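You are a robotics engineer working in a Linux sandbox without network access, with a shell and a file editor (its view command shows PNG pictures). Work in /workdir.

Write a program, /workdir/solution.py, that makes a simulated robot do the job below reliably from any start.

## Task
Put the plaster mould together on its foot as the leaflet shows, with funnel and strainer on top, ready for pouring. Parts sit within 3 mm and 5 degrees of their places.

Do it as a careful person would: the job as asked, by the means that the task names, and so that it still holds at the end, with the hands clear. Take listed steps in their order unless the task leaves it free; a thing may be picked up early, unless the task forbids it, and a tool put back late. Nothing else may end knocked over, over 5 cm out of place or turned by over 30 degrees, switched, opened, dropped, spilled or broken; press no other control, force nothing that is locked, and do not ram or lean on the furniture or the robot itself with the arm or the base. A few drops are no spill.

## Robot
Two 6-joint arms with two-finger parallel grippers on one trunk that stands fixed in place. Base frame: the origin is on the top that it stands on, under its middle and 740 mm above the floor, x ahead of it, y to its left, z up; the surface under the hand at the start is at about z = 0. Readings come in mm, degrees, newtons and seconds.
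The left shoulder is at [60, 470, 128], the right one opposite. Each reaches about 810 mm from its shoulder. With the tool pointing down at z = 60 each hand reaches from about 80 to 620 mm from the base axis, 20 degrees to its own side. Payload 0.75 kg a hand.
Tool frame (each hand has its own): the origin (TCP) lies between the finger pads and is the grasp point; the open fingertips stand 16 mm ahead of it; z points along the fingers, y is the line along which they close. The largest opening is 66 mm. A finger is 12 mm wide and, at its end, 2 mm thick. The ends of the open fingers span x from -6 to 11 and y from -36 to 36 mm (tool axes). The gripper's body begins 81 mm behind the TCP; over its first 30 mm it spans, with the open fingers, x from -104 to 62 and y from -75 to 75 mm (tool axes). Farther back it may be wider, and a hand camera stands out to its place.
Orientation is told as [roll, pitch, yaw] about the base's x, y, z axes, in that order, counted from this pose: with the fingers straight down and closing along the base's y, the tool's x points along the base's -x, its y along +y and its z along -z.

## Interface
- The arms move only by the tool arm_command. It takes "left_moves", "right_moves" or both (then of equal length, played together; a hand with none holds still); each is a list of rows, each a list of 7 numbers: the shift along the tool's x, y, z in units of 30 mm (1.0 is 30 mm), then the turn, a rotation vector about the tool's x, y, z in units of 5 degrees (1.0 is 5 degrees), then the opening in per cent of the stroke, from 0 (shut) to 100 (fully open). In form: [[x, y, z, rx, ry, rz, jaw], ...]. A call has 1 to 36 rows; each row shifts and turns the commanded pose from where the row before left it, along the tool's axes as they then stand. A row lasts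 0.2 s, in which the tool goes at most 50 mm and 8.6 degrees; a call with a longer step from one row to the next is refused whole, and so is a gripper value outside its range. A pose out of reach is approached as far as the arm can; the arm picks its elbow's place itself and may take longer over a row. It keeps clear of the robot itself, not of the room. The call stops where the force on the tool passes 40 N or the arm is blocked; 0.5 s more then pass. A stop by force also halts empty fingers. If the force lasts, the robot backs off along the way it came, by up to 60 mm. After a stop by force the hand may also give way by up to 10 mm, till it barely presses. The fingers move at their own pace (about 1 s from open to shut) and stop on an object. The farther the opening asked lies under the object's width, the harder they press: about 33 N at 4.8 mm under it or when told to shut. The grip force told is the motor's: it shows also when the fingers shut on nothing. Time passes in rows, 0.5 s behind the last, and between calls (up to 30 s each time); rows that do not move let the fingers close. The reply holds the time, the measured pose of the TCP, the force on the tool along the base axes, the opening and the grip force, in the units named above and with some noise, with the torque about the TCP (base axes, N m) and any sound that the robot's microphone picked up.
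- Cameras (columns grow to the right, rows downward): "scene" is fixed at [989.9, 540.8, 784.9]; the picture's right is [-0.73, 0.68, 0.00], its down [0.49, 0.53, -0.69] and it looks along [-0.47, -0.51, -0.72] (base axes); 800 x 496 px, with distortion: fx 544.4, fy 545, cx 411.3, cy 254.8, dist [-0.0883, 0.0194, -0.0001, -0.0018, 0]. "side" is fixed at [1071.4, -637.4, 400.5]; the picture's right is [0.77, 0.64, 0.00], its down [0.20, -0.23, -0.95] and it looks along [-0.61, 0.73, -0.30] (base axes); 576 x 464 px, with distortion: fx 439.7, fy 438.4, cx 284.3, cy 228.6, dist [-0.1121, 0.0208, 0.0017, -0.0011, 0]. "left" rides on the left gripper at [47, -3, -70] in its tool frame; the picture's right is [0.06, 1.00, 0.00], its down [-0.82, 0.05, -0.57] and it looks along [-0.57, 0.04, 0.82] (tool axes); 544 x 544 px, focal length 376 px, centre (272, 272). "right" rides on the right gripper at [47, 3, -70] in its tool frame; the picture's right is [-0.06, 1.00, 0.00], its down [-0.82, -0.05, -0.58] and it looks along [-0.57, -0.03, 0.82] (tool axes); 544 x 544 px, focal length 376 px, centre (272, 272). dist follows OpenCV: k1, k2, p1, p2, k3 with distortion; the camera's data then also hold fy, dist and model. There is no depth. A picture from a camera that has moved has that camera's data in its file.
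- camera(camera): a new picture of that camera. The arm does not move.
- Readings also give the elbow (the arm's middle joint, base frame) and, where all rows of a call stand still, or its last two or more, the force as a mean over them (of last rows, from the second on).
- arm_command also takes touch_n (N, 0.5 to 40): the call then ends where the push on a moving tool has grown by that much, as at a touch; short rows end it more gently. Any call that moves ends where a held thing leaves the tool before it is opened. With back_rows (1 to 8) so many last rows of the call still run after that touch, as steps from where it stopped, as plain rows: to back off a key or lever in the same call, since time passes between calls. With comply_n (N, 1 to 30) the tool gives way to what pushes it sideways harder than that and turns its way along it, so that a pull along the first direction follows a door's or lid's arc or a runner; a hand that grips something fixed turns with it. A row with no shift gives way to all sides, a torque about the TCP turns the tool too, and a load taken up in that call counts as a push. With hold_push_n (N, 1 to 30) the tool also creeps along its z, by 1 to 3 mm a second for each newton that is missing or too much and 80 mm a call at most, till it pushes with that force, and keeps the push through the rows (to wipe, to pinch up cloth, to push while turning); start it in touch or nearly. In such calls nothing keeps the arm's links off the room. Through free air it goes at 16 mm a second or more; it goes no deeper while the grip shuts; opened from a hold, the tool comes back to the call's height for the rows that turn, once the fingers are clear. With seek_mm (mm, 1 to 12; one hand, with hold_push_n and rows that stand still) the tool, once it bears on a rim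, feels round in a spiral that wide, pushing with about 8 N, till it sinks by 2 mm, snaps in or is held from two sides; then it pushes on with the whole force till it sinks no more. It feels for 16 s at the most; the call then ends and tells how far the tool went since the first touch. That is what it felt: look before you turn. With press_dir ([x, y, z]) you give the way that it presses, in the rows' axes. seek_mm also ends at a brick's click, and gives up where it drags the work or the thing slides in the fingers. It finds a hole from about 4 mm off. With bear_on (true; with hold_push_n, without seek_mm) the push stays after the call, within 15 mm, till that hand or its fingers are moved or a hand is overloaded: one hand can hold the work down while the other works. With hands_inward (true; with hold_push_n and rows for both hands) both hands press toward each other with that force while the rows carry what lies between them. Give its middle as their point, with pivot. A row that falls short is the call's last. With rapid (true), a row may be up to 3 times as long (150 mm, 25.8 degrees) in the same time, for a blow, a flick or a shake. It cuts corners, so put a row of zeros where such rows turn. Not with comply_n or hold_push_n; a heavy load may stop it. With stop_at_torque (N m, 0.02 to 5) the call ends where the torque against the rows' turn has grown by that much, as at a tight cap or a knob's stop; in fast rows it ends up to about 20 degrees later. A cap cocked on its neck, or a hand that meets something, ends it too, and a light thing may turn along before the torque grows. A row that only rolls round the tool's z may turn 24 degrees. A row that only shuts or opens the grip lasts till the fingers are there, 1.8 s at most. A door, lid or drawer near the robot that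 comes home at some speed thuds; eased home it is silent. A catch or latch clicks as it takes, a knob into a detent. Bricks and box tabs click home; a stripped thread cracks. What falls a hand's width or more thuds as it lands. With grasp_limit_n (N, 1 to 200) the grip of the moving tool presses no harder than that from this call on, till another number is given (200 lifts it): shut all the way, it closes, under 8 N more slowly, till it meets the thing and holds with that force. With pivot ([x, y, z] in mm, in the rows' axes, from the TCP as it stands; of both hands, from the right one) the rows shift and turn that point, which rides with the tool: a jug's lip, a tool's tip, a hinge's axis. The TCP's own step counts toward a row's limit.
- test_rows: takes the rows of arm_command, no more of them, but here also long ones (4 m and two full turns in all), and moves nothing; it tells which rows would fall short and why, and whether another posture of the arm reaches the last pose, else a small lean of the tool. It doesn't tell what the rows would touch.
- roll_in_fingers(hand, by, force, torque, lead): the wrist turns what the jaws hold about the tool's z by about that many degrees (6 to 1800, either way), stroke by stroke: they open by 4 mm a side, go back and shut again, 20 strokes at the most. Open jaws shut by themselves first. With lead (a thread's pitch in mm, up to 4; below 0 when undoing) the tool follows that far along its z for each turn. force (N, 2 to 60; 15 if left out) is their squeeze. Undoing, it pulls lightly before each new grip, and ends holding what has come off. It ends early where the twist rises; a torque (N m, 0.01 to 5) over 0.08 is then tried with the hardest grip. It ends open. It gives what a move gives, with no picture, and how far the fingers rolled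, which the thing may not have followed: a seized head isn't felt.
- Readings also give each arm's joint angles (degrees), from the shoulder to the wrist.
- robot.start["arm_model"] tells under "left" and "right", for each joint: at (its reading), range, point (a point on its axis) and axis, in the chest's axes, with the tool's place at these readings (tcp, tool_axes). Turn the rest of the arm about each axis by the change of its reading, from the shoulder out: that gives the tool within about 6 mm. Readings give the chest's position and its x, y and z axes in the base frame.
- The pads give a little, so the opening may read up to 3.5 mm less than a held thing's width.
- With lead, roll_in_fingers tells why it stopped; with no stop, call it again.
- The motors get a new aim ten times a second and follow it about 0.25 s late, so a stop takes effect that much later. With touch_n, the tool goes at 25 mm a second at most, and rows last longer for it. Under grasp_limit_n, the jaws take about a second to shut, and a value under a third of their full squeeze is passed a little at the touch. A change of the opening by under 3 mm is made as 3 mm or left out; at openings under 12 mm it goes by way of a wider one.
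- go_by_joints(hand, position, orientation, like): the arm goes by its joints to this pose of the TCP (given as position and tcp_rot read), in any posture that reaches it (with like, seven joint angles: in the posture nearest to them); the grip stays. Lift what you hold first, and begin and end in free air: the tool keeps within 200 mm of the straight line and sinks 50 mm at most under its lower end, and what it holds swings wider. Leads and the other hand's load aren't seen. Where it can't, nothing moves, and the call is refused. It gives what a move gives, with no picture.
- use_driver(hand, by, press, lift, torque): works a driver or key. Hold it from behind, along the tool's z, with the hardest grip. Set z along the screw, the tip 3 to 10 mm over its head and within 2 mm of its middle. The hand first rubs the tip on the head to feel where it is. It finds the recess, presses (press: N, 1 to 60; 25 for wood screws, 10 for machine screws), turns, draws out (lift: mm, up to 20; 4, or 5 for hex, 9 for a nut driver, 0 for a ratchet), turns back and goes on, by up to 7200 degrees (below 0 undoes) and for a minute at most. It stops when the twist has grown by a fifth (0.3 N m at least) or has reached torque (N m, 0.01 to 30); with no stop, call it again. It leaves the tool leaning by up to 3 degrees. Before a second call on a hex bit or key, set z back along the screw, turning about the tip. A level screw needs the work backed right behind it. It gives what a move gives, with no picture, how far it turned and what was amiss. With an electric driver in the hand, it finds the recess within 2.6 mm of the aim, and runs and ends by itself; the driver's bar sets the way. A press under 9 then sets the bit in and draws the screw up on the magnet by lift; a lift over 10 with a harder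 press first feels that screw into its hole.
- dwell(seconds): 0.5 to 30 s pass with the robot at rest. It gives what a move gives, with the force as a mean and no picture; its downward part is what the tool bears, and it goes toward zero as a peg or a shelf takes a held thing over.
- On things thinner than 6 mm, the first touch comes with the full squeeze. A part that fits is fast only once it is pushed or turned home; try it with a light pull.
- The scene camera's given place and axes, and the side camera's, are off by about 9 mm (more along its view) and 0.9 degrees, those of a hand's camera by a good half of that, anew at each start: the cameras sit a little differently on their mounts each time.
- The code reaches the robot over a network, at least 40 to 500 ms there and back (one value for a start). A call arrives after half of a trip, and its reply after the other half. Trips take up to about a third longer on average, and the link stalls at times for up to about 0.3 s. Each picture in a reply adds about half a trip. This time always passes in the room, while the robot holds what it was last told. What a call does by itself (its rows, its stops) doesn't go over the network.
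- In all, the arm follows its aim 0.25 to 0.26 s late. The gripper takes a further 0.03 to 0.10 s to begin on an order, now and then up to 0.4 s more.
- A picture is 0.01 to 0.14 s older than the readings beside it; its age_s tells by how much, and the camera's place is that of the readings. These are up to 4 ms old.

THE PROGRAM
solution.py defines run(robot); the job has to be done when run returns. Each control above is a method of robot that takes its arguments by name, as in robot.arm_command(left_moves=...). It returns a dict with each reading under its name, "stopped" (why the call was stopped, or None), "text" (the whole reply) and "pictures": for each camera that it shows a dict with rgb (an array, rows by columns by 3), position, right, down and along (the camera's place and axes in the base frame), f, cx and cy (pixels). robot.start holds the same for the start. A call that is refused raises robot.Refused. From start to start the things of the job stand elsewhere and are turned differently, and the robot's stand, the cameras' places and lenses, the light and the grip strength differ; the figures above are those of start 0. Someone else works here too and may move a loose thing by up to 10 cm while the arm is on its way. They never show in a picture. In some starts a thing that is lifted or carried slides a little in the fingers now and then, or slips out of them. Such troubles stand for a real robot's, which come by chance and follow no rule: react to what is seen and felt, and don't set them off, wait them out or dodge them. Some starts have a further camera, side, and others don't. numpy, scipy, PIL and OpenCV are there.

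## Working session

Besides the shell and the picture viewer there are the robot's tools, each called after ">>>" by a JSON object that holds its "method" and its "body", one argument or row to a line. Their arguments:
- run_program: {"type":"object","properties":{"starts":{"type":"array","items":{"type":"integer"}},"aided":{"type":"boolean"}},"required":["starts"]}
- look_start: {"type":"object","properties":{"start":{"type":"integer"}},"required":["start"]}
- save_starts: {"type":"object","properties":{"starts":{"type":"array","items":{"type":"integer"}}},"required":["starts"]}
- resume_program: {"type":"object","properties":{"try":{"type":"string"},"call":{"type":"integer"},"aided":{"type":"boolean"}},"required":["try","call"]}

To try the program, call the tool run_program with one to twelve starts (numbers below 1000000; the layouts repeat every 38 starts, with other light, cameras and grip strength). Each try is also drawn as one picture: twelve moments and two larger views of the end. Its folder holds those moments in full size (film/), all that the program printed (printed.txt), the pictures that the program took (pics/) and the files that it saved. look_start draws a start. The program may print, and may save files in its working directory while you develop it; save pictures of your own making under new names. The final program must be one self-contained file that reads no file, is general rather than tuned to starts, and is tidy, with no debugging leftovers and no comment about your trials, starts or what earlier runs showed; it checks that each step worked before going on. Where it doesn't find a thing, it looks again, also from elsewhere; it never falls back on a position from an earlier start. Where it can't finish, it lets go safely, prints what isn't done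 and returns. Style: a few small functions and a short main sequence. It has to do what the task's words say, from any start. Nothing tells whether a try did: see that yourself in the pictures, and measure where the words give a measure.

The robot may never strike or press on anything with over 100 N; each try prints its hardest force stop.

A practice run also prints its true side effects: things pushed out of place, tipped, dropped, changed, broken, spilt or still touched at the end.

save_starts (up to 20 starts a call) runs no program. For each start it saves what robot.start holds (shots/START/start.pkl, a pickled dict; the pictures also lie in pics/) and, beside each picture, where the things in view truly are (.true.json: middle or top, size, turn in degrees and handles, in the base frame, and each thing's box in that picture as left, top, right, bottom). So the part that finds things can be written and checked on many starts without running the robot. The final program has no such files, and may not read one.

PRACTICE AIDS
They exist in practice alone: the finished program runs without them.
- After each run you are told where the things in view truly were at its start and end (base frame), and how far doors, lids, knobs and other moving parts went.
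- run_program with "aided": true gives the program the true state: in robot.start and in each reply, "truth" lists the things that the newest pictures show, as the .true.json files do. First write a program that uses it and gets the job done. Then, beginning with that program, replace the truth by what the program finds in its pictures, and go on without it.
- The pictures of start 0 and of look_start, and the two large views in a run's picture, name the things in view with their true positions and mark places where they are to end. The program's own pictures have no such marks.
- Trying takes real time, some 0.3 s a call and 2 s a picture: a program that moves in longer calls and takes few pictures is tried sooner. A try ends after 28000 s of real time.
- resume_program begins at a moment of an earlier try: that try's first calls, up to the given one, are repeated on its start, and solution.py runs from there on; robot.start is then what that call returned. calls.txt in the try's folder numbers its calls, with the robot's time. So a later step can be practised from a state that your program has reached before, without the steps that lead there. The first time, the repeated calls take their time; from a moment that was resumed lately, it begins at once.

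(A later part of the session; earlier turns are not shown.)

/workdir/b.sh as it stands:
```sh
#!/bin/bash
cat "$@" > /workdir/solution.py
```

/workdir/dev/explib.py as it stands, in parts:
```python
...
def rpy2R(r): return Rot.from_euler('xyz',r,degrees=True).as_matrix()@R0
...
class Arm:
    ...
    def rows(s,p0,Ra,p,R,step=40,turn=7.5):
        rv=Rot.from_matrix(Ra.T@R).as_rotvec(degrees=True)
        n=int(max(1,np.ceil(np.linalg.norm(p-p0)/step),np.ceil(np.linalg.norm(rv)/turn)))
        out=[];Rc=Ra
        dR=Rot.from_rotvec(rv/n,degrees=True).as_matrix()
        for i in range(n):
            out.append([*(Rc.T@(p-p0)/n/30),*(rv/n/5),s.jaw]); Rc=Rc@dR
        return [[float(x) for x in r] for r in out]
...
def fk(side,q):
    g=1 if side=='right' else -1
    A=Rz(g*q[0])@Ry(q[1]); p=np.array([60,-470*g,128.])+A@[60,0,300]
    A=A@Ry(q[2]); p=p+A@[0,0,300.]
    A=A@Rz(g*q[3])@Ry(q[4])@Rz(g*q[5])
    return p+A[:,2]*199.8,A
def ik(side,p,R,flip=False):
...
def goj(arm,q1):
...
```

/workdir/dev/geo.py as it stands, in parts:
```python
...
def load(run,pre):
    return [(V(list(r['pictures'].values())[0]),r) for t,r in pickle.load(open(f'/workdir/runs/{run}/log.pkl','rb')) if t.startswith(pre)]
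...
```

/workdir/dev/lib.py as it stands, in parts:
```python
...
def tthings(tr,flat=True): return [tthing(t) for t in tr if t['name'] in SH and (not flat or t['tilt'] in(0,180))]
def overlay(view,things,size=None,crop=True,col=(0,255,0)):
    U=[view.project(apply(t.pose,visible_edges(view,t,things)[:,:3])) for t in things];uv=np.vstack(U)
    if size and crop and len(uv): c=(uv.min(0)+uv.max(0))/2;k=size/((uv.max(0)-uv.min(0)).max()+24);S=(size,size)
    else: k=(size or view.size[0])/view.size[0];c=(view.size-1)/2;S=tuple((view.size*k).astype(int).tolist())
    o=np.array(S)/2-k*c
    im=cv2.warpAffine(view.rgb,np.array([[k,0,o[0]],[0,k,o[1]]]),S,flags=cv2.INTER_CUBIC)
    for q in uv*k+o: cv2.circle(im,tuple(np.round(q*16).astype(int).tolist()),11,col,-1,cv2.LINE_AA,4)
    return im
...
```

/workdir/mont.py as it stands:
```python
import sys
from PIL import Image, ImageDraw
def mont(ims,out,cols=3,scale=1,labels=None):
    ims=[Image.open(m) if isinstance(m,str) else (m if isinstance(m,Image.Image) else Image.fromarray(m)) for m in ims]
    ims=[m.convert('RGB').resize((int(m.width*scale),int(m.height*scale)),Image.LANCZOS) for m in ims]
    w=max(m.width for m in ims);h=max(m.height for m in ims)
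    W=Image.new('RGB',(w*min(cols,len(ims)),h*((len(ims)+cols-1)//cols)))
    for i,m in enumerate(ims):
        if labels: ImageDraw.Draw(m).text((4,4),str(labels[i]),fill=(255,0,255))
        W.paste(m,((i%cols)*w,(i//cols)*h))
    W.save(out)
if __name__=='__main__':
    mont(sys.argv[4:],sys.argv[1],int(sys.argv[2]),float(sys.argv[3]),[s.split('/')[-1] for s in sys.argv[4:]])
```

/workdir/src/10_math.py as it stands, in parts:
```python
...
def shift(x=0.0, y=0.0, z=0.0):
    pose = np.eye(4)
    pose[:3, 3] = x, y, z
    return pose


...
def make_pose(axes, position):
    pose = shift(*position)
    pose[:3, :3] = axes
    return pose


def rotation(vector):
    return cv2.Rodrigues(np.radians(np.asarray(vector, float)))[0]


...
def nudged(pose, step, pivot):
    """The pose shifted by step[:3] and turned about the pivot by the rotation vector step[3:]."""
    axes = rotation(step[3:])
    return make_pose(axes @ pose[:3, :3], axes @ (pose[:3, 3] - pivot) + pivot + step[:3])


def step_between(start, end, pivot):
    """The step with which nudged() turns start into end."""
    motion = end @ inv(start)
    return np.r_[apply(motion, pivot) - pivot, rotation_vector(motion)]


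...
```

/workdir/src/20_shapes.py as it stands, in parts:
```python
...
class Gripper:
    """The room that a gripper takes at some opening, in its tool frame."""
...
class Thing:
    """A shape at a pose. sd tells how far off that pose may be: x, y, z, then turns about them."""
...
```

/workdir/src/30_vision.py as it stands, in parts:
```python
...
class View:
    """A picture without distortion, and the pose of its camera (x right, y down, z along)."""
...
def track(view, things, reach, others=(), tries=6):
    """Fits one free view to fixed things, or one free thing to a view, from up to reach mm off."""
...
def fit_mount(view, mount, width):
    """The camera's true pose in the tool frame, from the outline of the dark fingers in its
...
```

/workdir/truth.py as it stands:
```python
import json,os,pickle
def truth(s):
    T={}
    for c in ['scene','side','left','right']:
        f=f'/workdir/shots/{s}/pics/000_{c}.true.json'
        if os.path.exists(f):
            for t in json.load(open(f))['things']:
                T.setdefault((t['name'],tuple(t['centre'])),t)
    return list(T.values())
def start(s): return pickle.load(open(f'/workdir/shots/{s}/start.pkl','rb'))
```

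View /workdir/start0/pics/000_scene.png

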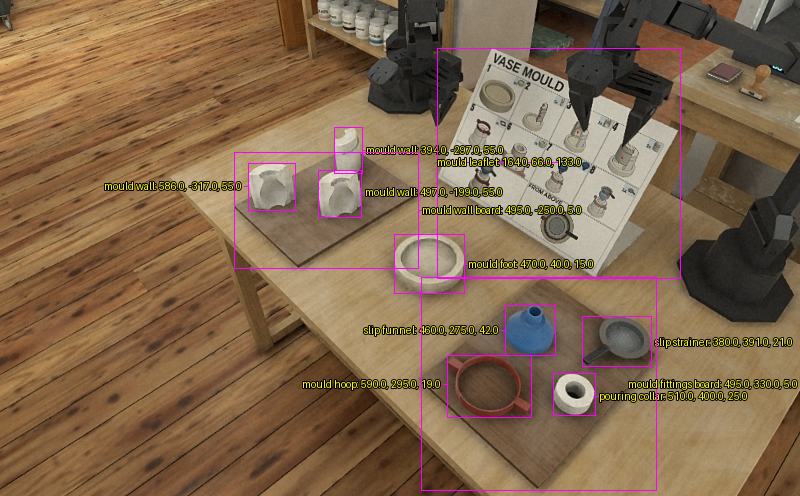

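```bash
cd /workdir; ls v runs/005_start0 runs/005_start0/pics runs/006_start0; python -c "
from truth import *
for t in truth(0): print(t)
s=start(0); print(s.keys()); print(s['arm_model'])
"; cat dev/e1.py
```

```text
runs/005_start0:
calls.txt
film
film.png
log.pkl
pics
printed.txt
solution.py

runs/005_start0/pics:
000_left.json
000_left.png
000_right.json
000_right.png
000_scene.json
000_scene.png
000_side.json
000_side.png
005_left.json
005_left.png
007_left.json
007_left.png
009_left.json
009_left.png
012_left.json
012_left.png
014_left.json
014_left.png
016_left.json
016_left.png
023_right.json
023_right.png
025_right.json
025_right.png
027_right.json
027_right.png

runs/006_start0:
calls.txt
film
film.png
log.pkl
pics
printed.txt
solution.py

v:
a.png
b.png
leaf0.png
m1.png
{'name': 'mould foot', 'centre': [470.0, 40.0, 15.0], 'size': [132.0, 132.0, 30.0], 'yaw': 90.0, 'tilt': 0, 'foot_top_z': [0.0, 30.0], 'box': [394, 234, 464, 293]}
{'name': 'mould wall', 'centre': [586.0, -317.0, 55.0], 'size': [76.0, 50.0, 90.0], 'yaw': -174.0, 'tilt': 0, 'foot_top_z': [10.0, 100.0], 'box': [248, 163, 295, 210]}
{'name': 'mould wall', 'centre': [497.0, -199.0, 55.0], 'size': [76.0, 50.0, 90.0], 'yaw': -170.0, 'tilt': 0, 'foot_top_z': [10.0, 100.0], 'box': [318, 170, 361, 217]}
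{'name': 'mould wall', 'centre': [394.0, -297.0, 55.0], 'size': [76.0, 50.0, 90.0], 'yaw': 50.0, 'tilt': 0, 'foot_top_z': [10.0, 100.0], 'box': [334, 127, 362, 173]}
{'name': 'mould hoop', 'centre': [590.0, 295.0, 19.0], 'size': [146.0, 102.0, 18.0], 'yaw': 100.0, 'tilt': 0, 'foot_top_z': [10.0, 28.0], 'box': [447, 355, 531, 417]}
{'name': 'pouring collar', 'centre': [510.0, 400.0, 25.0], 'size': [58.0, 58.0, 30.0], 'yaw': 90.0, 'tilt': 0, 'foot_top_z': [10.0, 41.0], 'box': [553, 373, 595, 415]}
{'name': 'slip funnel', 'centre': [460.0, 275.0, 42.0], 'size': [82.0, 82.0, 64.0], 'yaw': 180.0, 'tilt': 180, 'foot_top_z': [10.0, 74.0], 'box': [505, 305, 555, 355]}
{'name': 'slip strainer', 'centre': [380.0, 391.0, 21.0], 'size': [138.0, 86.0, 21.0], 'yaw': -11.0, 'tilt': 0, 'foot_top_z': [10.0, 31.0], 'box': [582, 316, 651, 366]}
{'name': 'mould leaflet', 'centre': [164.0, 66.0, 133.0], 'size': [420.0, 193.0, 265.0], 'yaw': 91.0, 'tilt': 0, 'foot_top_z': [0.0, 265.0], 'box': [437, 48, 680, 278]}
{'name': 'mould wall board', 'centre': [495.0, -250.0, 5.0], 'size': [240.0, 320.0, 10.0], 'yaw': 90.0, 'tilt': 0, 'foot_top_z': [0.0, 10.0], 'box': [234, 152, 418, 268]}
{'name': 'mould fittings board', 'centre': [495.0, 330.0, 5.0], 'size': [240.0, 320.0, 10.0], 'yaw': 90.0, 'tilt': 0, 'foot_top_z': [0.0, 10.0], 'box': [421, 277, 656, 490]}
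dict_keys(['stopped', 'text', 'time', 'left_position', 'left_tcp_rot', 'left_contact_force', 'left_ft_torque', 'left_width', 'left_grip_force', 'left_joint angles', 'left_elbow', 'right_position', 'right_tcp_rot', 'right_contact_force', 'right_ft_torque', 'right_width', 'right_grip_force', 'right_joint angles', 'right_elbow', 'chest position', 'chest axes', 'pictures', 'arm_model'])
{'left': {'at': [48.98, -3.03, 0.0, 76.67, 0.01, 107.08, 48.8], 'range': [[-175.0, 175.0], [-104.0, 70.0], [0.0, 0.0], [2.0, 178.0], [-175.0, 175.0], [-105.0, 126.0], [-175.0, 175.0]], 'point': [[60.0, 470.0, -48.0], [60.0, 470.0, 0.0], [60.0, 470.0, 0.0], [88.6, 437.1, 302.8], [214.6, 292.3, 359.1], [277.5, 219.9, 387.3], [276.7, 220.9, 282.5]], 'axis': [[0.0, 0.0, -1.0], [0.7544, 0.6564, 0.0], [0.0, 0.0, 0.0], [0.7544, 0.6564, 0.0], [-0.6298, 0.7239, -0.2817], [0.7545, 0.6563, -0.0001], [0.0083, -0.0094, 0.9999]], 'slides': [False, False, False, False, False, False, False], 'tcp': [276.0, 221.8, 187.5], 'tool_axes': [[-1.0, 0.0023, 0.0076], [0.0024, 1.0, 0.0094], [-0.0075, 0.0094, -0.9999]]}, 'right': {'at': [52.74, 20.17, 0.0, 64.57, 0.0, 96.08, 52.47], 'range': [[-175.0, 175.0], [-104.0, 70.0], [0.0, 0.0], [2.0, 178.0], [-175.0, 175.0], [-105.0, 126.0], [-175.0, 175.0]], 'point': [[60.0, -470.0, -48.0], [60.0, -470.0, 0.0], [60.0, -470.0, 0.0], [156.5, -343.2, 261.1], [277.1, -184.7, 279.4], [337.3, -105.4, 288.6], [336.4, -106.6, 183.8]], 'axis': [[0.0, 0.0, 1.0], [-0.7959, 0.6054, 0.0], [0.0, 0.0, 0.0], [-0.7959, 0.6054, 0.0], [0.6029, 0.7926, 0.0916], [-0.7959, 0.6054, 0.0001], [-0.0088, -0.0114, -0.9999]], 'slides': [False, False, False, False, False, False, False], 'tcp': [335.7, -107.7, 88.8], 'tool_axes': [[-1.0, -0.0039, 0.0081], [-0.004, 0.9999, -0.0114], [-0.008, -0.0114, -0.9999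]]}}
def run(robot):
    L=Arm(robot,'left');Rr=Arm(robot,'right')
    Rr.go([380,-330,260],rpy2R([0,0,0]))
    L.go([380,260,300],rpy2R([0,0,0]))
    def d(az,el): 
        az,el=np.radians([az,el]); return [np.cos(az)*np.cos(el),np.sin(az)*np.cos(el),np.sin(el)]
    def wall(near):
        tr=robot.camera(camera='scene')['truth']
        return np.array(min((t['centre'] for t in tr if t['name']=='mould wall'),key=lambda c:np.linalg.norm(np.subtract(c,near))))
    t=wall([394,-347,55])
    view(Rr,'pre',t,d(180,80),220,125); view(Rr,'pre2',t,d(180,70),190,125)
    t=wall(t)
    for i,(az,el,dist) in enumerate([(180,89,170),(110,60,190),(200,50,190),(245,40,200),(290,50,180),(290,30,210),(335,45,190),(20,55,190)]):
        view(Rr,'wall%d'%i,t,d(az,el),dist,125)
    t=wall([558,-479,21])
    Rr.go(Rr.cp+[0,0,50],Rr.cR)
    for i,(az,el,dist) in enumerate([(180,89,160),(90,50,160),(180,45,160),(250,40,160),(200,65,150)]):
        view(Rr,'lying%d'%i,t,d(az,el),dist,105)
    Rr.go(Rr.cp+[0,0,100],Rr.cR)
    goj(Rr,ik('right',[350,-130,170],rpy2R([0,0,20])))
    goj(L,ik('left',[330,130,170],rpy2R([0,0,-20])))
    for j in (100,75,50,25,0):
        for a in (L,Rr):
            a.jaw=j; a.go(a.cp,a.cR); a.r=robot.dwell(seconds=1); r=a.look('jaw%s%d'%(a.side,j)); r['read']=a.r
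    L.jaw=100; Rr.jaw=60
    goj(L,ik('left',[380,250,250],rpy2R([0,0,-20])))
    for i,rpy in enumerate([(0,-40,60),(0,-40,10),(0,-70,60),(30,-50,0)]):
        Rr.go([430,-30,170],rpy2R(rpy))
        view(L,'grip%d'%i,Rr.cp-Rr.cR[:,2]*25,d(110,25),230,100)
    save()
```

View /workdir/v/leaf0.png

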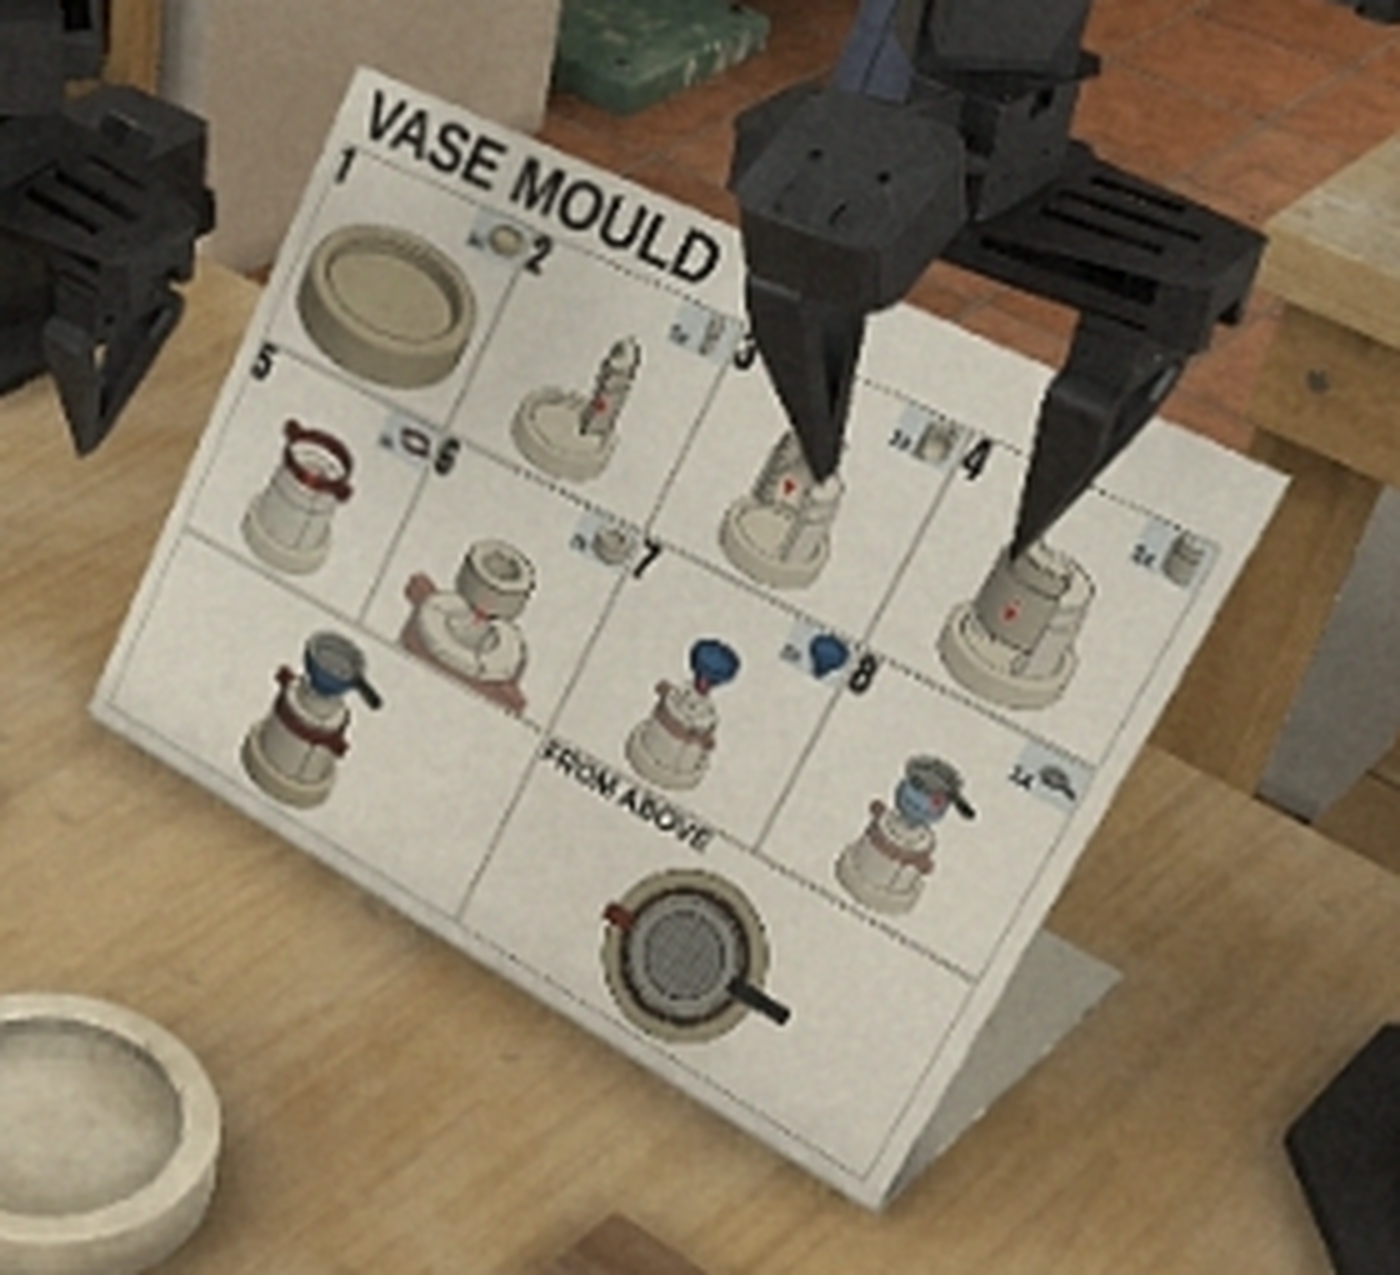

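```bash
cd /workdir; python mont.py v/a.png 3 1 runs/005_start0/pics/0{05,07,09,12,14,16}_left.png; cat runs/005_start0/printed.txt | head -40
```

```text
right go [ 380. -330.  260.] [0. 0. 0.] -> [ 383.1 -328.9  255.9] [0.3, 0.3, 0.0] [10.3, 4.0, 2.6] None [] 2.0
left go [380. 260. 300.] [0. 0. 0.] -> [376.3 264.  298.3] [0.3, 0.3, 0.3] [-7.2, 5.4, -4.4] None [] 3.5
left goj [298.9  92.6 241.9] [   0.6  -10.8 -171.5] -> [299.5  94.2 241.8] [0.4, -10.8, -171.3] [-7.2, 9.7, -5.2] None 9.3
left goj [187.6 183.3 249. ] [  -6.7  -10.7 -163.2] -> [190.3 179.7 246.3] [-7.4, -11.0, -163.3] [4.8, -7.7, 4.1] None 11.5
left goj [242.7 183.5 169. ] [ -13.9   -9.6 -154.9] -> [241.9 182.4 172.4] [-13.4, -9.7, -154.9] [-0.5, 0.2, 4.2] None 13.5
left goj [294.5 165.9 119.6] [ -20.8   -7.5 -146.8] -> [294.  166.8 119.5] [-20.5, -7.7, -146.9] [-6.3, 7.9, -2.4] None 15.2
left goj [187.6  79.3 249. ] [  -6.7  -10.7 -163.2] -> [190.1  79.  238.5] [-8.0, -10.6, -162.7] [0.9, -2.5, -4.6] None 17.9
left goj [242.7  79.5 169. ] [ -13.9   -9.6 -154.9] -> [242.1  79.  173.9] [-13.6, -9.4, -155.0] [-0.2, -0.9, 3.7] None 19.9
left go [292.7 179.5 169. ] [ -13.9   -9.6 -154.9] -> [293.7 178.7 163.5] [-14.9, -9.9, -154.6] [9.0, -10.0, 1.8] None [] 21.9
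left goj [400. 330. 280.] [ 0.  0. -0.] -> [401.5 327.8 272. ] [0.0, 1.5, -0.2] [2.5, -0.8, -2.9] None 27.1
right goj [188.  -62.7 248.7] [ -0.7 -10.6 171.3] -> [188.8 -64.6 250.4] [-0.9, -10.1, 170.9] [-3.8, -9.6, -6.1] None 32.9
right goj [243.1 -63.3 168.7] [ 13.7  -9.4 154.8] -> [242.3 -65.  169.7] [13.3, -9.1, 155.2] [-6.9, -13.6, -4.1] None 34.9
right goj [294.9 -35.5 119.2] [ 13.7  -9.4 154.8] -> [294.8 -36.7 121.3] [13.5, -9.1, 154.9] [-9.4, -14.7, -3.6] None 37.2
right go [ 344.9 -135.5  119.2] [ 13.7  -9.4 154.8] -> [ 347.1 -133.5  112.2] [14.5, -9.8, 154.4] [11.6, 12.6, -1.0] None [] 39.2
right goj [ 400. -330.  280.] [-0.  0. -0.] -> [ 403.9 -328.3  275. ] [0.5, 0.8, 0.4] [9.5, 4.3, 4.3] None 44.5
```

View /workdir/v/a.png

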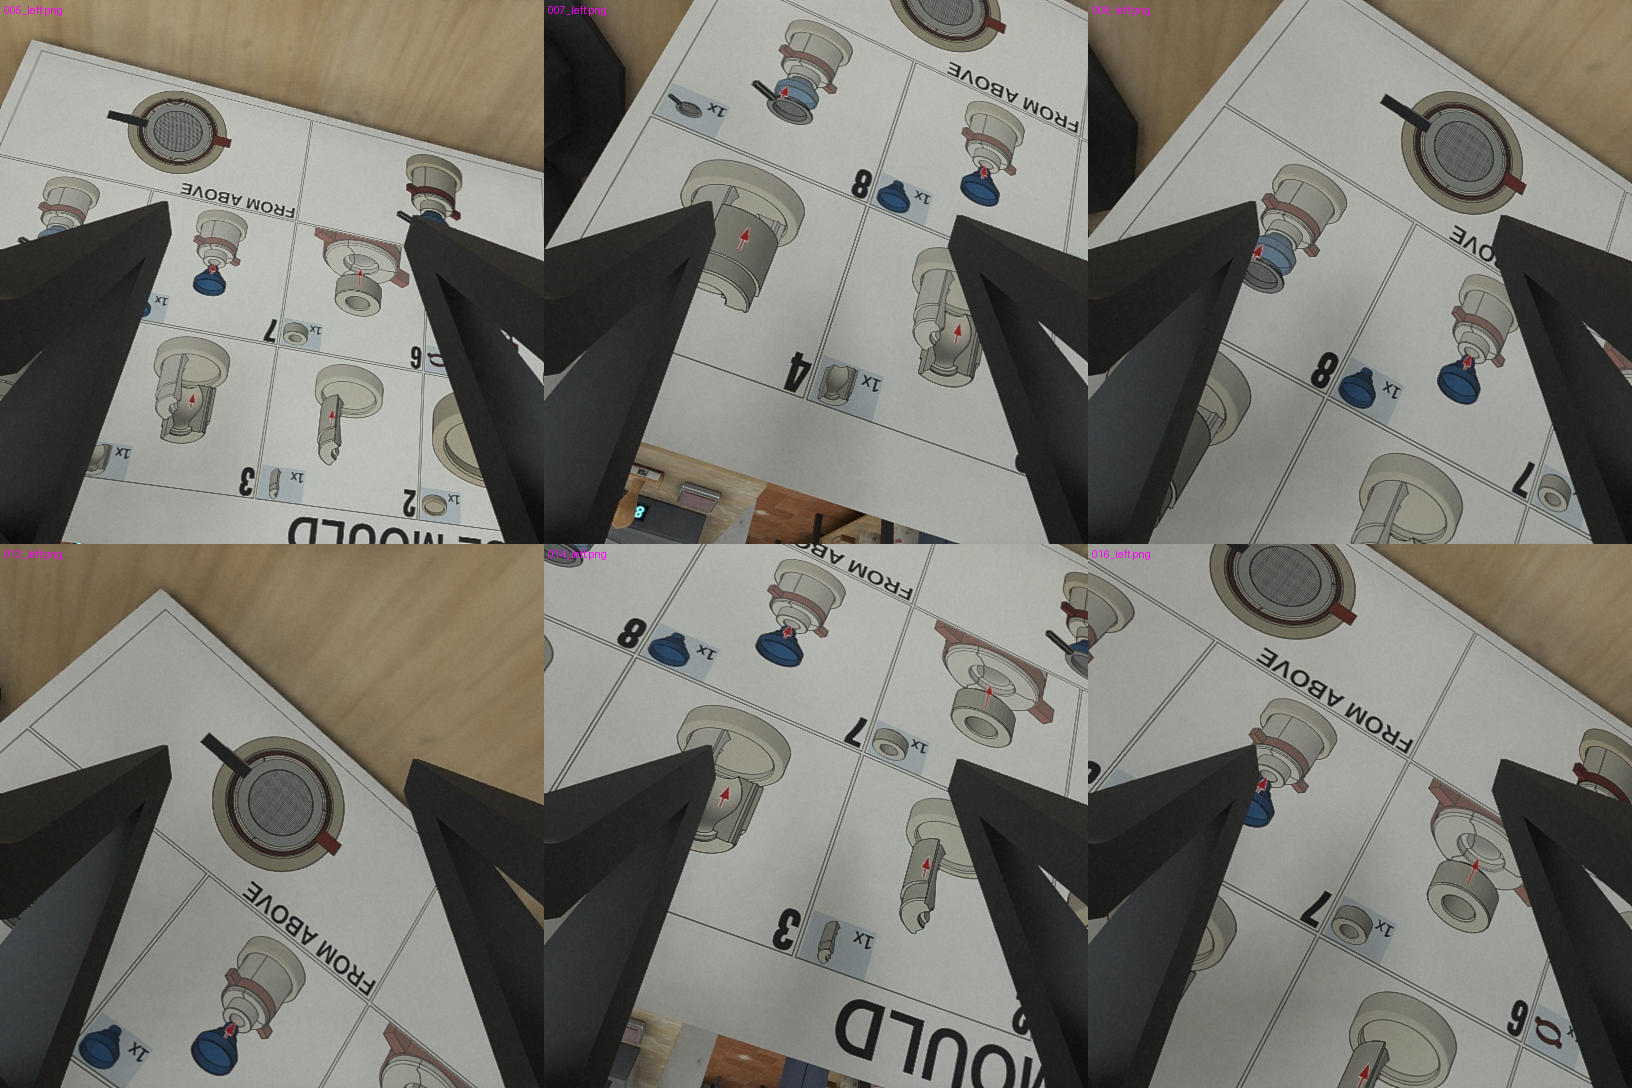

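```bash
cd /workdir/dev; cat t1.py; cat > t2.py <<'E'
from lib import *
import explib
NOM={'left':make_pose(rotation((-28.09,-26.45,83.63)),(47.22,-2.81,-69.89)),'right':make_pose(rotation((-26.89,-28.54,90.22)),(47.47,2.78,-69.43))}
out=[];ims=[]
for run,s in (('006_start0',0),('007_start16',16)):
    L=pickle.load(open(f'../runs/{run}/log.pkl','rb'));st=start(s)
    M={k:fit_mount(View(st['pictures'][k]),NOM[k],st[k+'_width'])[0] for k in NOM}
    for tag,r in L:
        if 'read' not in r or tag[:3] in('jaw','pre'): continue
        side=list(r['pictures'])[0];v=View(r['pictures'][side]);rd=r['read']
        tool=v.pose@inv(NOM[side]); v.pose=tool@M[side]; v.sd=np.array([6,6,6,3,3,3.]);v.lever=inv(M[side])[:3,3]
        v.blockers=[Thing(Gripper(rd[side+'_width'],2),inv(M[side]))]
        th=tthings(r['truth']);t0=time.time()
        sc=track(v,th,25)
        e=step_between(tool,v.pose@inv(M[side]),tool[:3,3])
        q=np.delete(rd[side+'_joint angles'],2)
        print(run[-2:],tag,side,len(th),'%.2f'%sc,e,q.round(0),'%.2fs'%(time.time()-t0))
        ims.append(overlay(v,th,360,crop=False));out.append((run,tag,side,tool,v.pose@inv(M[side]),q,sc,len(th)))
pickle.dump(out,open('kin.pkl','wb'))
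mont(ims[::2],'../v/a.png',5)
E
python t2.py
```

```text
from lib import *
g,NOM,X=pickle.load(open('finger.pkl','rb'))
E=[];t0=time.time()
for s in range(38):
    st=start(s)
    for side in('left','right'):
        v=View(st['pictures'][side]);m,q=fit_mount(v,NOM[side],st[side+'_width'])
        D=inv(NOM[side])@m;E.append(np.r_[np.r_[D[:3,3],rotation_vector(D)]-X[s,side],q,v.grain])
E=np.array(E);print(E.std(0),abs(E).max(0),E.min(0),time.time()-t0)
for side in NOM: print(side,NOM[side][:3,3],rotation_vector(NOM[side]))
t0 wall0 right 8 0.74 [ 1.26 -3.06  6.13  1.35  3.36 -0.59] [ 19.  18.  83.  21. 104.  36.] 0.26s
t0 wall1 right 8 0.88 [ 0.4  -2.39  5.45  0.6   3.52 -2.09] [ 35.  20.  80.   5. 102.  68.] 0.20s
t0 wall2 right 8 0.77 [-1.69 -2.88  0.3   0.64  3.55 -1.89] [ 32.  -6. 113.   1.  73.   8.] 0.27s
t0 wall3 right 8 0.58 [ 1.73  1.91 -3.61  1.44  3.17 -0.81] [ 20.   7.  98.   1.  81. -86.] 0.25s
t0 wall4 right 8 0.67 [-2.34 -6.39 -0.85  0.51  3.11 -1.57] [  33.   18.   82.  -10.   84. -152.] 0.20s
t0 wall5 right 8 0.59 [-9.66  7.    2.32  2.12  2.85 -1.69] [  7.  16.  94.  18.  87. -97.] 0.42s
t0 wall6 right 8 0.59 [-3.53 -1.82 -4.64  1.49  3.18 -2.11] [ 21. -27. 143.   5.  36. -50.] 0.47s
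t0 wall7 right 8 0.71 [-3.47 -1.27  1.52  0.42  2.22 -0.75] [  19.   31.   68.    3.  106. -112.] 0.15s
t0 foot0 right 8 0.76 [ 2.18 -9.24  0.35 -0.53  3.61 -0.71] [52. 48. 37.  0. 90. -2.] 0.40s
t0 foot1 right 8 0.50 [ 1.58 -9.18 -3.88 -0.79  2.23 -1.69] [52. 34. 72. -1. 55. -2.] 0.30s
t0 foot2 right 8 0.76 [ 2.   -7.61 -1.92 -0.6   3.41 -2.96] [57. 39. 58. -3. 70. 41.] 0.23s
t0 funnel0 left 8 0.76 [-0.46  1.93 -3.76  3.78 -0.13  0.49] [ 17.  32.  68.  21. 103.  33.] 0.26s
t0 funnel1 left 8 0.70 [ 1.53  1.64 -0.98  2.77 -0.68  0.27] [ 23.  13.  98.   1.  71. -30.] 0.28s
t0 funnel2 left 8 0.54 [ 1.25 10.4   1.24  2.72  0.96 -1.32] [  7.   7. 115.  30.  51. -84.] 0.43s
t0 collar0 left 8 0.75 [ 2.47  0.08  2.76  3.62 -1.25  0.72] [ 16.  37.  62. -18. 106. -38.] 0.24s
t0 collar1 left 8 0.72 [-0.03  1.19 -0.98  2.67  0.25  0.28] [  4.  17.  94.   1.  71. -49.] 0.25s
t0 collar2 left 8 0.51 [-1.56  0.82 -3.39  2.41  1.9  -1.32] [-12.  20.  98.  29.  68. -91.] 0.41s
t0 strainer0 left 8 0.77 [ 2.69  4.18 -0.1   3.62  0.32 -0.1 ] [13. 16. 98.  3. 97. -2.] 0.20s
t0 strainer1 left 8 0.75 [ 0.86  2.18  0.06  3.1   0.07 -0.25] [  8.  -8. 126.   1.  63. -46.] 0.31s
t0 strainer2 left 8 0.49 [ 1.36  7.07  0.82  2.37  1.59 -1.6 ] [ -16.   -3.  130.   30.   61. -100.] 0.47s
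t0 hoop0 left 8 0.38 [-1.33 -5.04  1.94  2.95 -1.52 -1.24] [ 30.  49.  43. -33.  96. -74.] 0.23s
t0 hoop1 left 8 0.72 [ 0.56  0.83  0.01  2.91 -0.46  0.55] [ 15.  36.  64.   0.  81. -38.] 0.23s
t0 hoop2 left 8 0.29 [-18.33   3.11 -19.63  -1.2    0.58   1.57] [  3.  31.  83.  27.  60. -83.] 0.30s
16 wall0 right 7 0.72 [-0.12  3.64 -0.27  1.15 -0.21 -2.57] [ 13.  21.  85.  14. 106.  19.] 0.17s
16 wall1 right 7 0.86 [-1.51  3.17 -0.69  1.64 -0.53 -2.28] [28. 17. 87.  2. 99. 60.] 0.16s
16 wall2 right 7 0.76 [-0.92  3.67  0.78  2.27 -0.42 -2.46] [ 20. -13. 123.   1.  66.  -3.] 0.22s
16 wall3 right 7 0.63 [ 1.25  2.22  1.4   1.98 -0.56 -2.64] [ -1. -12. 124.  16.  63. -77.] 0.50s
16 wall4 right 7 0.70 [-0.16  3.4  -0.26  1.63 -0.55 -2.5 ] [  8.  11.  97.   5.  85. -90.] 0.29s
16 wall5 right 7 0.54 [ 1.01  2.27 -4.25  1.75 -0.29 -2.57] [  -6.   20.   90.   18.   93. -109.] 0.41s
16 wall6 right 7 0.79 [-1.18  3.22 -0.85  1.39 -0.44 -2.22] [  14.   23.   78.   -1.   94. -129.] 0.21s
16 wall7 right 7 0.76 [-0.25  2.82  1.09  1.34 -0.38 -2.49] [ 15.  16.  88.  12.  80. 152.] 0.18s
16 lying1 right 7 0.00 [ 0. -0.  0. -0. -0.  0.] [ 7. 41. 57. -4. 94. 77.] 0.00s
16 lying2 right 7 0.00 [ 0.  0. -0.  0. -0. -0.] [ -1.  17. 100.   1.  54.  -5.] 0.00s
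16 lying3 right 7 0.66 [ 0.24 -0.31 -2.13  1.98  0.17 -2.85] [-14.  32.  77.  17.  76. -85.] 0.18s
16 lying4 right 7 0.00 [-0.  0.  0.  0.  0.  0.] [ -3.  34.  70.   3.  87. -19.] 0.00s
16 grip0 left 7 0.44 [ 1.52  1.82 -0.08 -0.79  1.41  1.14] [ 51.   6.  84.  -1.  56. -35.] 0.31s
16 grip1 left 7 0.42 [ 2.99  4.34 -0.49 -1.08  1.42  0.36] [ 51.   4.  88.  -1.  56. -36.] 0.34s
16 grip2 left 7 0.41 [ 2.03  2.26 -0.16 -0.58  1.23  0.36] [ 52.   6.  87.  -2.  54. -34.] 0.31s
16 grip3 left 7 0.59 [-0.62 -0.32  0.2  -0.75  1.29  2.14] [ 52.   6.  87.  -2.  54. -34.] 0.31s
```

```bash
cd /workdir/dev; cat > t3.py <<'E'
from lib import *
import explib
from scipy.optimize import least_squares
D=pickle.load(open('kin.pkl','rb'))
def FK(side,q):
    p,R=explib.fk(side,q);return make_pose(R,p)
for key in sorted({(d[0],d[2]) for d in D}):
    S=[d for d in D if (d[0],d[2])==key and d[6]>0.48]
    if len(S)<5: continue
    side=key[1]
    for mode in ('joint','joint+base','joint+base+tool'):
        def res(x,prior=True):
            r=[]
            for d in S:
                q=explib.ik(side,d[3][:3,3],d[3][:3,:3])
                T=FK(side,q+x[:6])
                if 'base' in mode: T=nudged(T,x[6:12],np.array([60,470*(1 if side=='left' else -1),0]))
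                if 'tool' in mode: T=T@shift(*x[12:15])
                r.append(step_between(T,d[4],T[:3,3])/[1,1,1,.4,.4,.4])
            return np.r_[np.ravel(r),x/np.r_[[3]*6,10,10,10,1,1,1,5,5,5]]
        x=least_squares(res,np.zeros(15),loss='soft_l1').x
        r=res(x)[:-15].reshape(-1,6)*[1,1,1,.4,.4,.4]
        print(key,mode,x,'\n   rms',np.sqrt((r**2).mean(0)))
    print(r)
E
python t3.py
```

```text
('006_start0', 'left') joint [ 0.98  0.58 -0.83 -2.86  0.74  2.06  0.    0.    0.    0.    0.    0.    0.    0.    0.  ] 
   rms [1.69 3.83 1.8  0.33 0.23 0.34]
('006_start0', 'left') joint+base [ 0.93  0.17 -1.05 -2.39  0.95  1.97 -0.87  3.09 -0.72  0.65  0.33 -0.1   0.    0.    0.  ] 
   rms [1.36 3.59 1.7  0.23 0.25 0.36]
('006_start0', 'left') joint+base+tool [ 0.94  0.12 -0.94 -2.35  0.96  1.97 -0.46  3.09 -2.58  0.67  0.27 -0.1   0.29  0.1  -1.64] 
   rms [1.37 3.33 1.79 0.24 0.25 0.36]
[[-0.03 -0.24  0.08  0.01 -0.21  0.57]
 [-0.14 -0.18 -0.33 -0.02 -0.17  0.15]
 [ 2.46  9.62  4.51  0.54  0.14 -0.44]
 [ 0.33  0.37  0.17  0.07 -0.08  0.11]
 [-1.62 -1.   -1.47 -0.25  0.04  0.19]
 [-0.36 -0.74 -0.83 -0.04  0.38 -0.59]
 [-0.23  0.43 -0.43 -0.15  0.59  0.26]
 [-1.58 -1.84 -1.03  0.34  0.   -0.08]
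 [ 2.68  3.6   2.52  0.24  0.04 -0.55]
 [ 0.25 -0.08  1.01 -0.08 -0.18  0.05]]
('006_start0', 'right') joint [-1.34  0.72 -0.91  2.22  2.58 -0.05  0.    0.    0.    0.    0.    0.    0.    0.    0.  ] 
   rms [3.23 2.99 2.31 0.33 0.46 0.62]
('006_start0', 'right') joint+base [-0.71  0.36  0.81  1.9   1.69  0.4   6.36  1.83  3.56  0.56 -0.01 -0.08  0.    0.    0.  ] 
   rms [2.97 2.34 1.42 0.29 0.49 0.62]
('006_start0', 'right') joint+base+tool [-0.73  0.36  0.71  1.9   1.78  0.39  6.12  1.72  1.79  0.54 -0.   -0.08 -0.3   0.1  -1.32] 
   rms [3.01 2.38 1.5  0.29 0.48 0.62]
[[ 0.46 -0.99  1.39  0.02  0.06  0.25]
 [ 0.68  1.13  2.39  0.24  0.15 -0.78]
 [ 1.15 -0.21  0.69  0.02  0.16 -0.18]
 [ 4.86  3.03 -3.39  0.17 -0.15  0.78]
 [ 0.32 -1.93  0.61 -0.05 -0.19  0.23]
 [-8.28  6.18 -0.93  0.02 -0.21 -0.43]
 [-0.44  0.2  -0.1   0.09 -0.19 -0.3 ]
 [-2.12  0.26 -0.95 -0.85 -1.05  0.57]
 [ 0.12 -2.66  0.64 -0.04  0.33  0.29]
 [-0.2  -1.15 -1.59 -0.35 -1.06  0.03]
 [-0.72  0.4  -0.08  0.09  0.19 -1.49]]
('007_start16', 'right') joint [-0.52 -0.46  0.76  1.9  -1.08  1.34  0.    0.    0.    0.    0.    0.    0.    0.    0.  ] 
   rms [0.72 0.55 2.27 0.34 0.38 0.1 ]
('007_start16', 'right') joint+base [-0.43  0.78 -0.23  1.27 -0.91  1.6  -3.44  2.87 -0.25  0.8  -0.44 -0.05  0.    0.    0.  ] 
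   rms [0.29 0.57 1.1  0.26 0.27 0.1 ]
('007_start16', 'right') joint+base+tool [-0.59  0.86 -0.18  1.24 -0.94  1.43 -3.61  3.99  0.13  0.81 -0.52 -0.06 -0.21 -0.47  0.06] 
   rms [0.28 0.43 1.1  0.25 0.27 0.09]
[[ 0.27  0.8   0.43 -0.03  0.1  -0.18]
 [-0.17 -0.45 -0.39  0.15 -0.16  0.03]
 [-0.37 -0.15 -0.13  0.16 -0.13  0.05]
 [ 0.27  0.37  0.2  -0.04 -0.17  0.1 ]
 [-0.21  0.15  0.56 -0.05 -0.04  0.01]
 [ 0.36  0.18 -3.15  0.37  0.01  0.04]
 [-0.45 -0.04  0.58 -0.28  0.15  0.05]
 [ 0.08 -0.06  0.04 -0.5  -0.2   0.04]
 [ 0.16 -0.75 -0.17  0.19  0.71 -0.16]]
```

```bash
cd /workdir; cat > dev/e2.py <<'E'
def run(robot):
    L=Arm(robot,'left');Rr=Arm(robot,'right');out=[]
    def put(arm,q,hold=0):
        p,R=fk(arm.side,q); rows=arm.rows(arm.cp,arm.cR,p,R)+[[0,0,0,0,0,0,arm.jaw]]*hold
        arm.r=robot.arm_command(**{arm.side+'_moves':rows}); arm.cp,arm.cR=p,R
        out.append((arm.side,np.array(q),arm.r))
    goj(L,ik('left',[380,300,300],rpy2R([0,0,0])))
    for arm,p,rpy in ((Rr,[470,-40,170],[0,-45,50]),(L,[480,330,200],[0,0,-20])):
        q0=ik(arm.side,p,rpy2R(rpy)); goj(arm,q0)
        for a in [*np.arange(0,2.1,.25),*np.arange(1.75,-2.1,-.25),*np.arange(-1.75,0.1,.25)]: put(arm,q0+a)
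        for k in range(5): arm.r=robot.dwell(seconds=2); out.append((arm.side,q0,arm.r))
        put(arm,q0+3); put(arm,q0+3); put(arm,q0+3); put(arm,q0-3); put(arm,q0-3);put(arm,q0-3)
    pickle.dump(out,open('log.pkl','wb'))
E
./b.sh dev/explib.py dev/e2.py
```

```text
(no output)
```

>>> {"method": "run_program", "body": {
  "starts": [0,1,2]
}}

```text
start 0: the program ran to its end; ended at 120 s after 91 calls; force stops 0; side effects: none; picture: runs/008_start0/film.png
truly, at the start (base frame, mm): mould foot middle [470.0, 40.0, 15.0], turned 90.0 degrees; mould wall middle [586.0, -317.0, 55.0], turned -174.0 degrees; mould wall middle [497.0, -199.0, 55.0], turned -170.0 degrees; mould wall middle [394.0, -297.0, 55.0], turned 50.0 degrees; mould hoop middle [590.0, 295.0, 19.0], turned 100.0 degrees; pouring collar middle [510.0, 400.0, 25.0], turned 90.0 degrees; slip funnel middle [460.0, 275.0, 42.0], turned 180.0 degrees; slip strainer middle [380.0, 391.0, 21.0], turned -11.0 degrees; mould leaflet middle [164.0, 66.0, 133.0], turned 91.0 degrees; mould wall board middle [495.0, -250.0, 5.0], turned 90.0 degrees; mould fittings board middle [495.0, 330.0, 5.0], turned 90.0 degrees
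truly, at the end (base frame, mm): mould foot middle [470.0, 40.0, 15.0], turned 90.0 degrees; mould wall middle [586.0, -317.0, 55.0], turned -174.0 degrees; mould wall middle [497.0, -199.0, 55.0], turned -170.0 degrees; mould wall middle [394.0, -297.0, 55.0], turned 50.0 degrees; mould hoop middle [590.0, 295.0, 19.0], turned 100.0 degrees; pouring collar middle [510.0, 400.0, 25.0], turned 90.0 degrees; slip funnel middle [460.0, 275.0, 42.0], turned 180.0 degrees; slip strainer middle [380.0, 391.0, 21.0], turned -11.0 degrees; mould fittings board middle [495.0, 330.0, 5.0], turned 90.0 degrees; mould wall board middle [495.0, -250.0, 5.0], turned 90.0 degrees; mould leaflet middle [164.0, 66.0, 133.0], turned 91.0 degrees
left goj [380. 300. 300.] [-0.  0.  0.] -> [377.1 301.4 300.4] [0.3, 0.5, 0.3] [-7.6, 4.7, -4.8] None 1.6
right goj [470. -40. 170.] [ -0. -45.  50.] -> [469.1 -39.6 177.4] [0.2, -45.2, 50.1] [0.5, 1.2, 3.9] None 4.5
left goj [480. 330. 200.] [  0.   0. -20.] -> [477.2 325.7 201.6] [-0.2, 0.1, -19.7] [-0.4, 0.4, 2.9] None 63.3

start 1: the program ran to its end; ended at 110 s after 91 calls; force stops 0; side effects: none; picture: runs/008_start1/film.png
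truly, at the start (base frame, mm): mould foot middle [470.0, 90.0, 15.0], turned 90.0 degrees; mould wall middle [520.0, -300.0, 55.0], turned 70.0 degrees; mould wall middle [497.0, -149.0, 55.0], turned -170.0 degrees; mould wall middle [394.0, -247.0, 55.0], turned 50.0 degrees; mould hoop middle [590.0, 345.0, 19.0], turned 100.0 degrees; pouring collar middle [510.0, 450.0, 25.0], turned 90.0 degrees; slip funnel middle [460.0, 325.0, 42.0], turned 180.0 degrees; slip strainer middle [328.0, 452.0, 19.0], turned 111.0 degrees; mould leaflet middle [170.0, 103.0, 133.0], turned 91.0 degrees; mould wall board middle [495.0, -200.0, 5.0], turned 90.0 degrees; mould fittings board middle [495.0, 380.0, 5.0], turned 90.0 degrees
truly, at the end (base frame, mm): mould foot middle [470.0, 90.0, 15.0], turned 90.0 degrees; mould wall middle [520.0, -300.0, 55.0], turned 70.0 degrees; mould wall middle [497.0, -149.0, 55.0], turned -170.0 degrees; mould wall middle [394.0, -247.0, 55.0], turned 50.0 degrees; mould hoop middle [590.0, 345.0, 19.0], turned 100.0 degrees; pouring collar middle [510.0, 450.0, 25.0], turned 90.0 degrees; slip funnel middle [460.0, 325.0, 42.0], turned 180.0 degrees; slip strainer middle [328.0, 452.0, 19.0], turned 111.0 degrees; mould fittings board middle [495.0, 380.0, 5.0], turned 90.0 degrees; mould wall board middle [495.0, -200.0, 5.0], turned 90.0 degrees; mould leaflet middle [170.0, 103.0, 133.0], turned 91.0 degrees
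left goj [380. 300. 300.] [-0.  0.  0.] -> [376.9 300.5 297.4] [0.0, 0.1, 0.1] [-8.2, 4.2, -7.4] None 1.1
right goj [470. -40. 170.] [ -0. -45.  50.] -> [469.5 -41.1 159.5] [0.7, -43.9, 49.3] [10.9, 11.5, 0.2] None 3.8
left goj [480. 330. 200.] [  0.   0. -20.] -> [476.  333.6 201.4] [-0.1, 0.4, -19.6] [-9.1, 3.0, -2.7] None 57.8

start 2: the program ran to its end; ended at 95 s after 91 calls; force stops 0; side effects: none; picture: runs/008_start2/film.png
truly, at the start (base frame, mm): mould foot middle [470.0, 40.0, 15.0], turned 90.0 degrees; mould wall middle [563.0, -345.0, 55.0], turned 55.0 degrees; mould wall middle [497.0, -199.0, 55.0], turned -170.0 degrees; mould wall middle [394.0, -297.0, 55.0], turned 50.0 degrees; mould hoop middle [590.0, 295.0, 19.0], turned 100.0 degrees; pouring collar middle [510.0, 400.0, 25.0], turned 90.0 degrees; slip funnel middle [460.0, 275.0, 42.0], turned 180.0 degrees; slip strainer middle [330.0, 422.0, 19.0], turned 100.0 degrees; mould fittings board middle [495.0, 330.0, 5.0], turned 90.0 degrees; mould leaflet middle [160.0, 51.0, 133.0], turned 91.0 degrees; mould wall board middle [495.0, -250.0, 5.0], turned 90.0 degrees
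truly, at the end (base frame, mm): mould foot middle [470.0, 40.0, 15.0], turned 90.0 degrees; mould wall middle [563.0, -345.0, 55.0], turned 55.0 degrees; mould wall middle [497.0, -199.0, 55.0], turned -170.0 degrees; mould wall middle [394.0, -297.0, 55.0], turned 50.0 degrees; mould hoop middle [590.0, 295.0, 19.0], turned 100.0 degrees; pouring collar middle [510.0, 400.0, 25.0], turned 90.0 degrees; slip funnel middle [460.0, 275.0, 42.0], turned 180.0 degrees; slip strainer middle [330.0, 422.0, 19.0], turned 100.0 degrees; mould fittings board middle [495.0, 330.0, 5.0], turned 90.0 degrees; mould wall board middle [495.0, -250.0, 5.0], turned 90.0 degrees; mould leaflet middle [160.0, 51.0, 133.0], turned 91.0 degrees
left goj [380. 300. 300.] [-0.  0.  0.] -> [381.2 300.  292.1] [0.7, 0.9, 0.0] [1.8, 0.2, -5.5] None 1.2
right goj [470. -40. 170.] [ -0. -45.  50.] -> [470.2 -39.6 161.8] [0.5, -43.7, 49.5] [11.2, 10.7, -0.5] None 3.8
left goj [480. 330. 200.] [  0.   0. -20.] -> [475.8 332.  201. ] [-0.1, 0.2, -19.7] [-10.9, 3.8, -2.6] None 50.0
```

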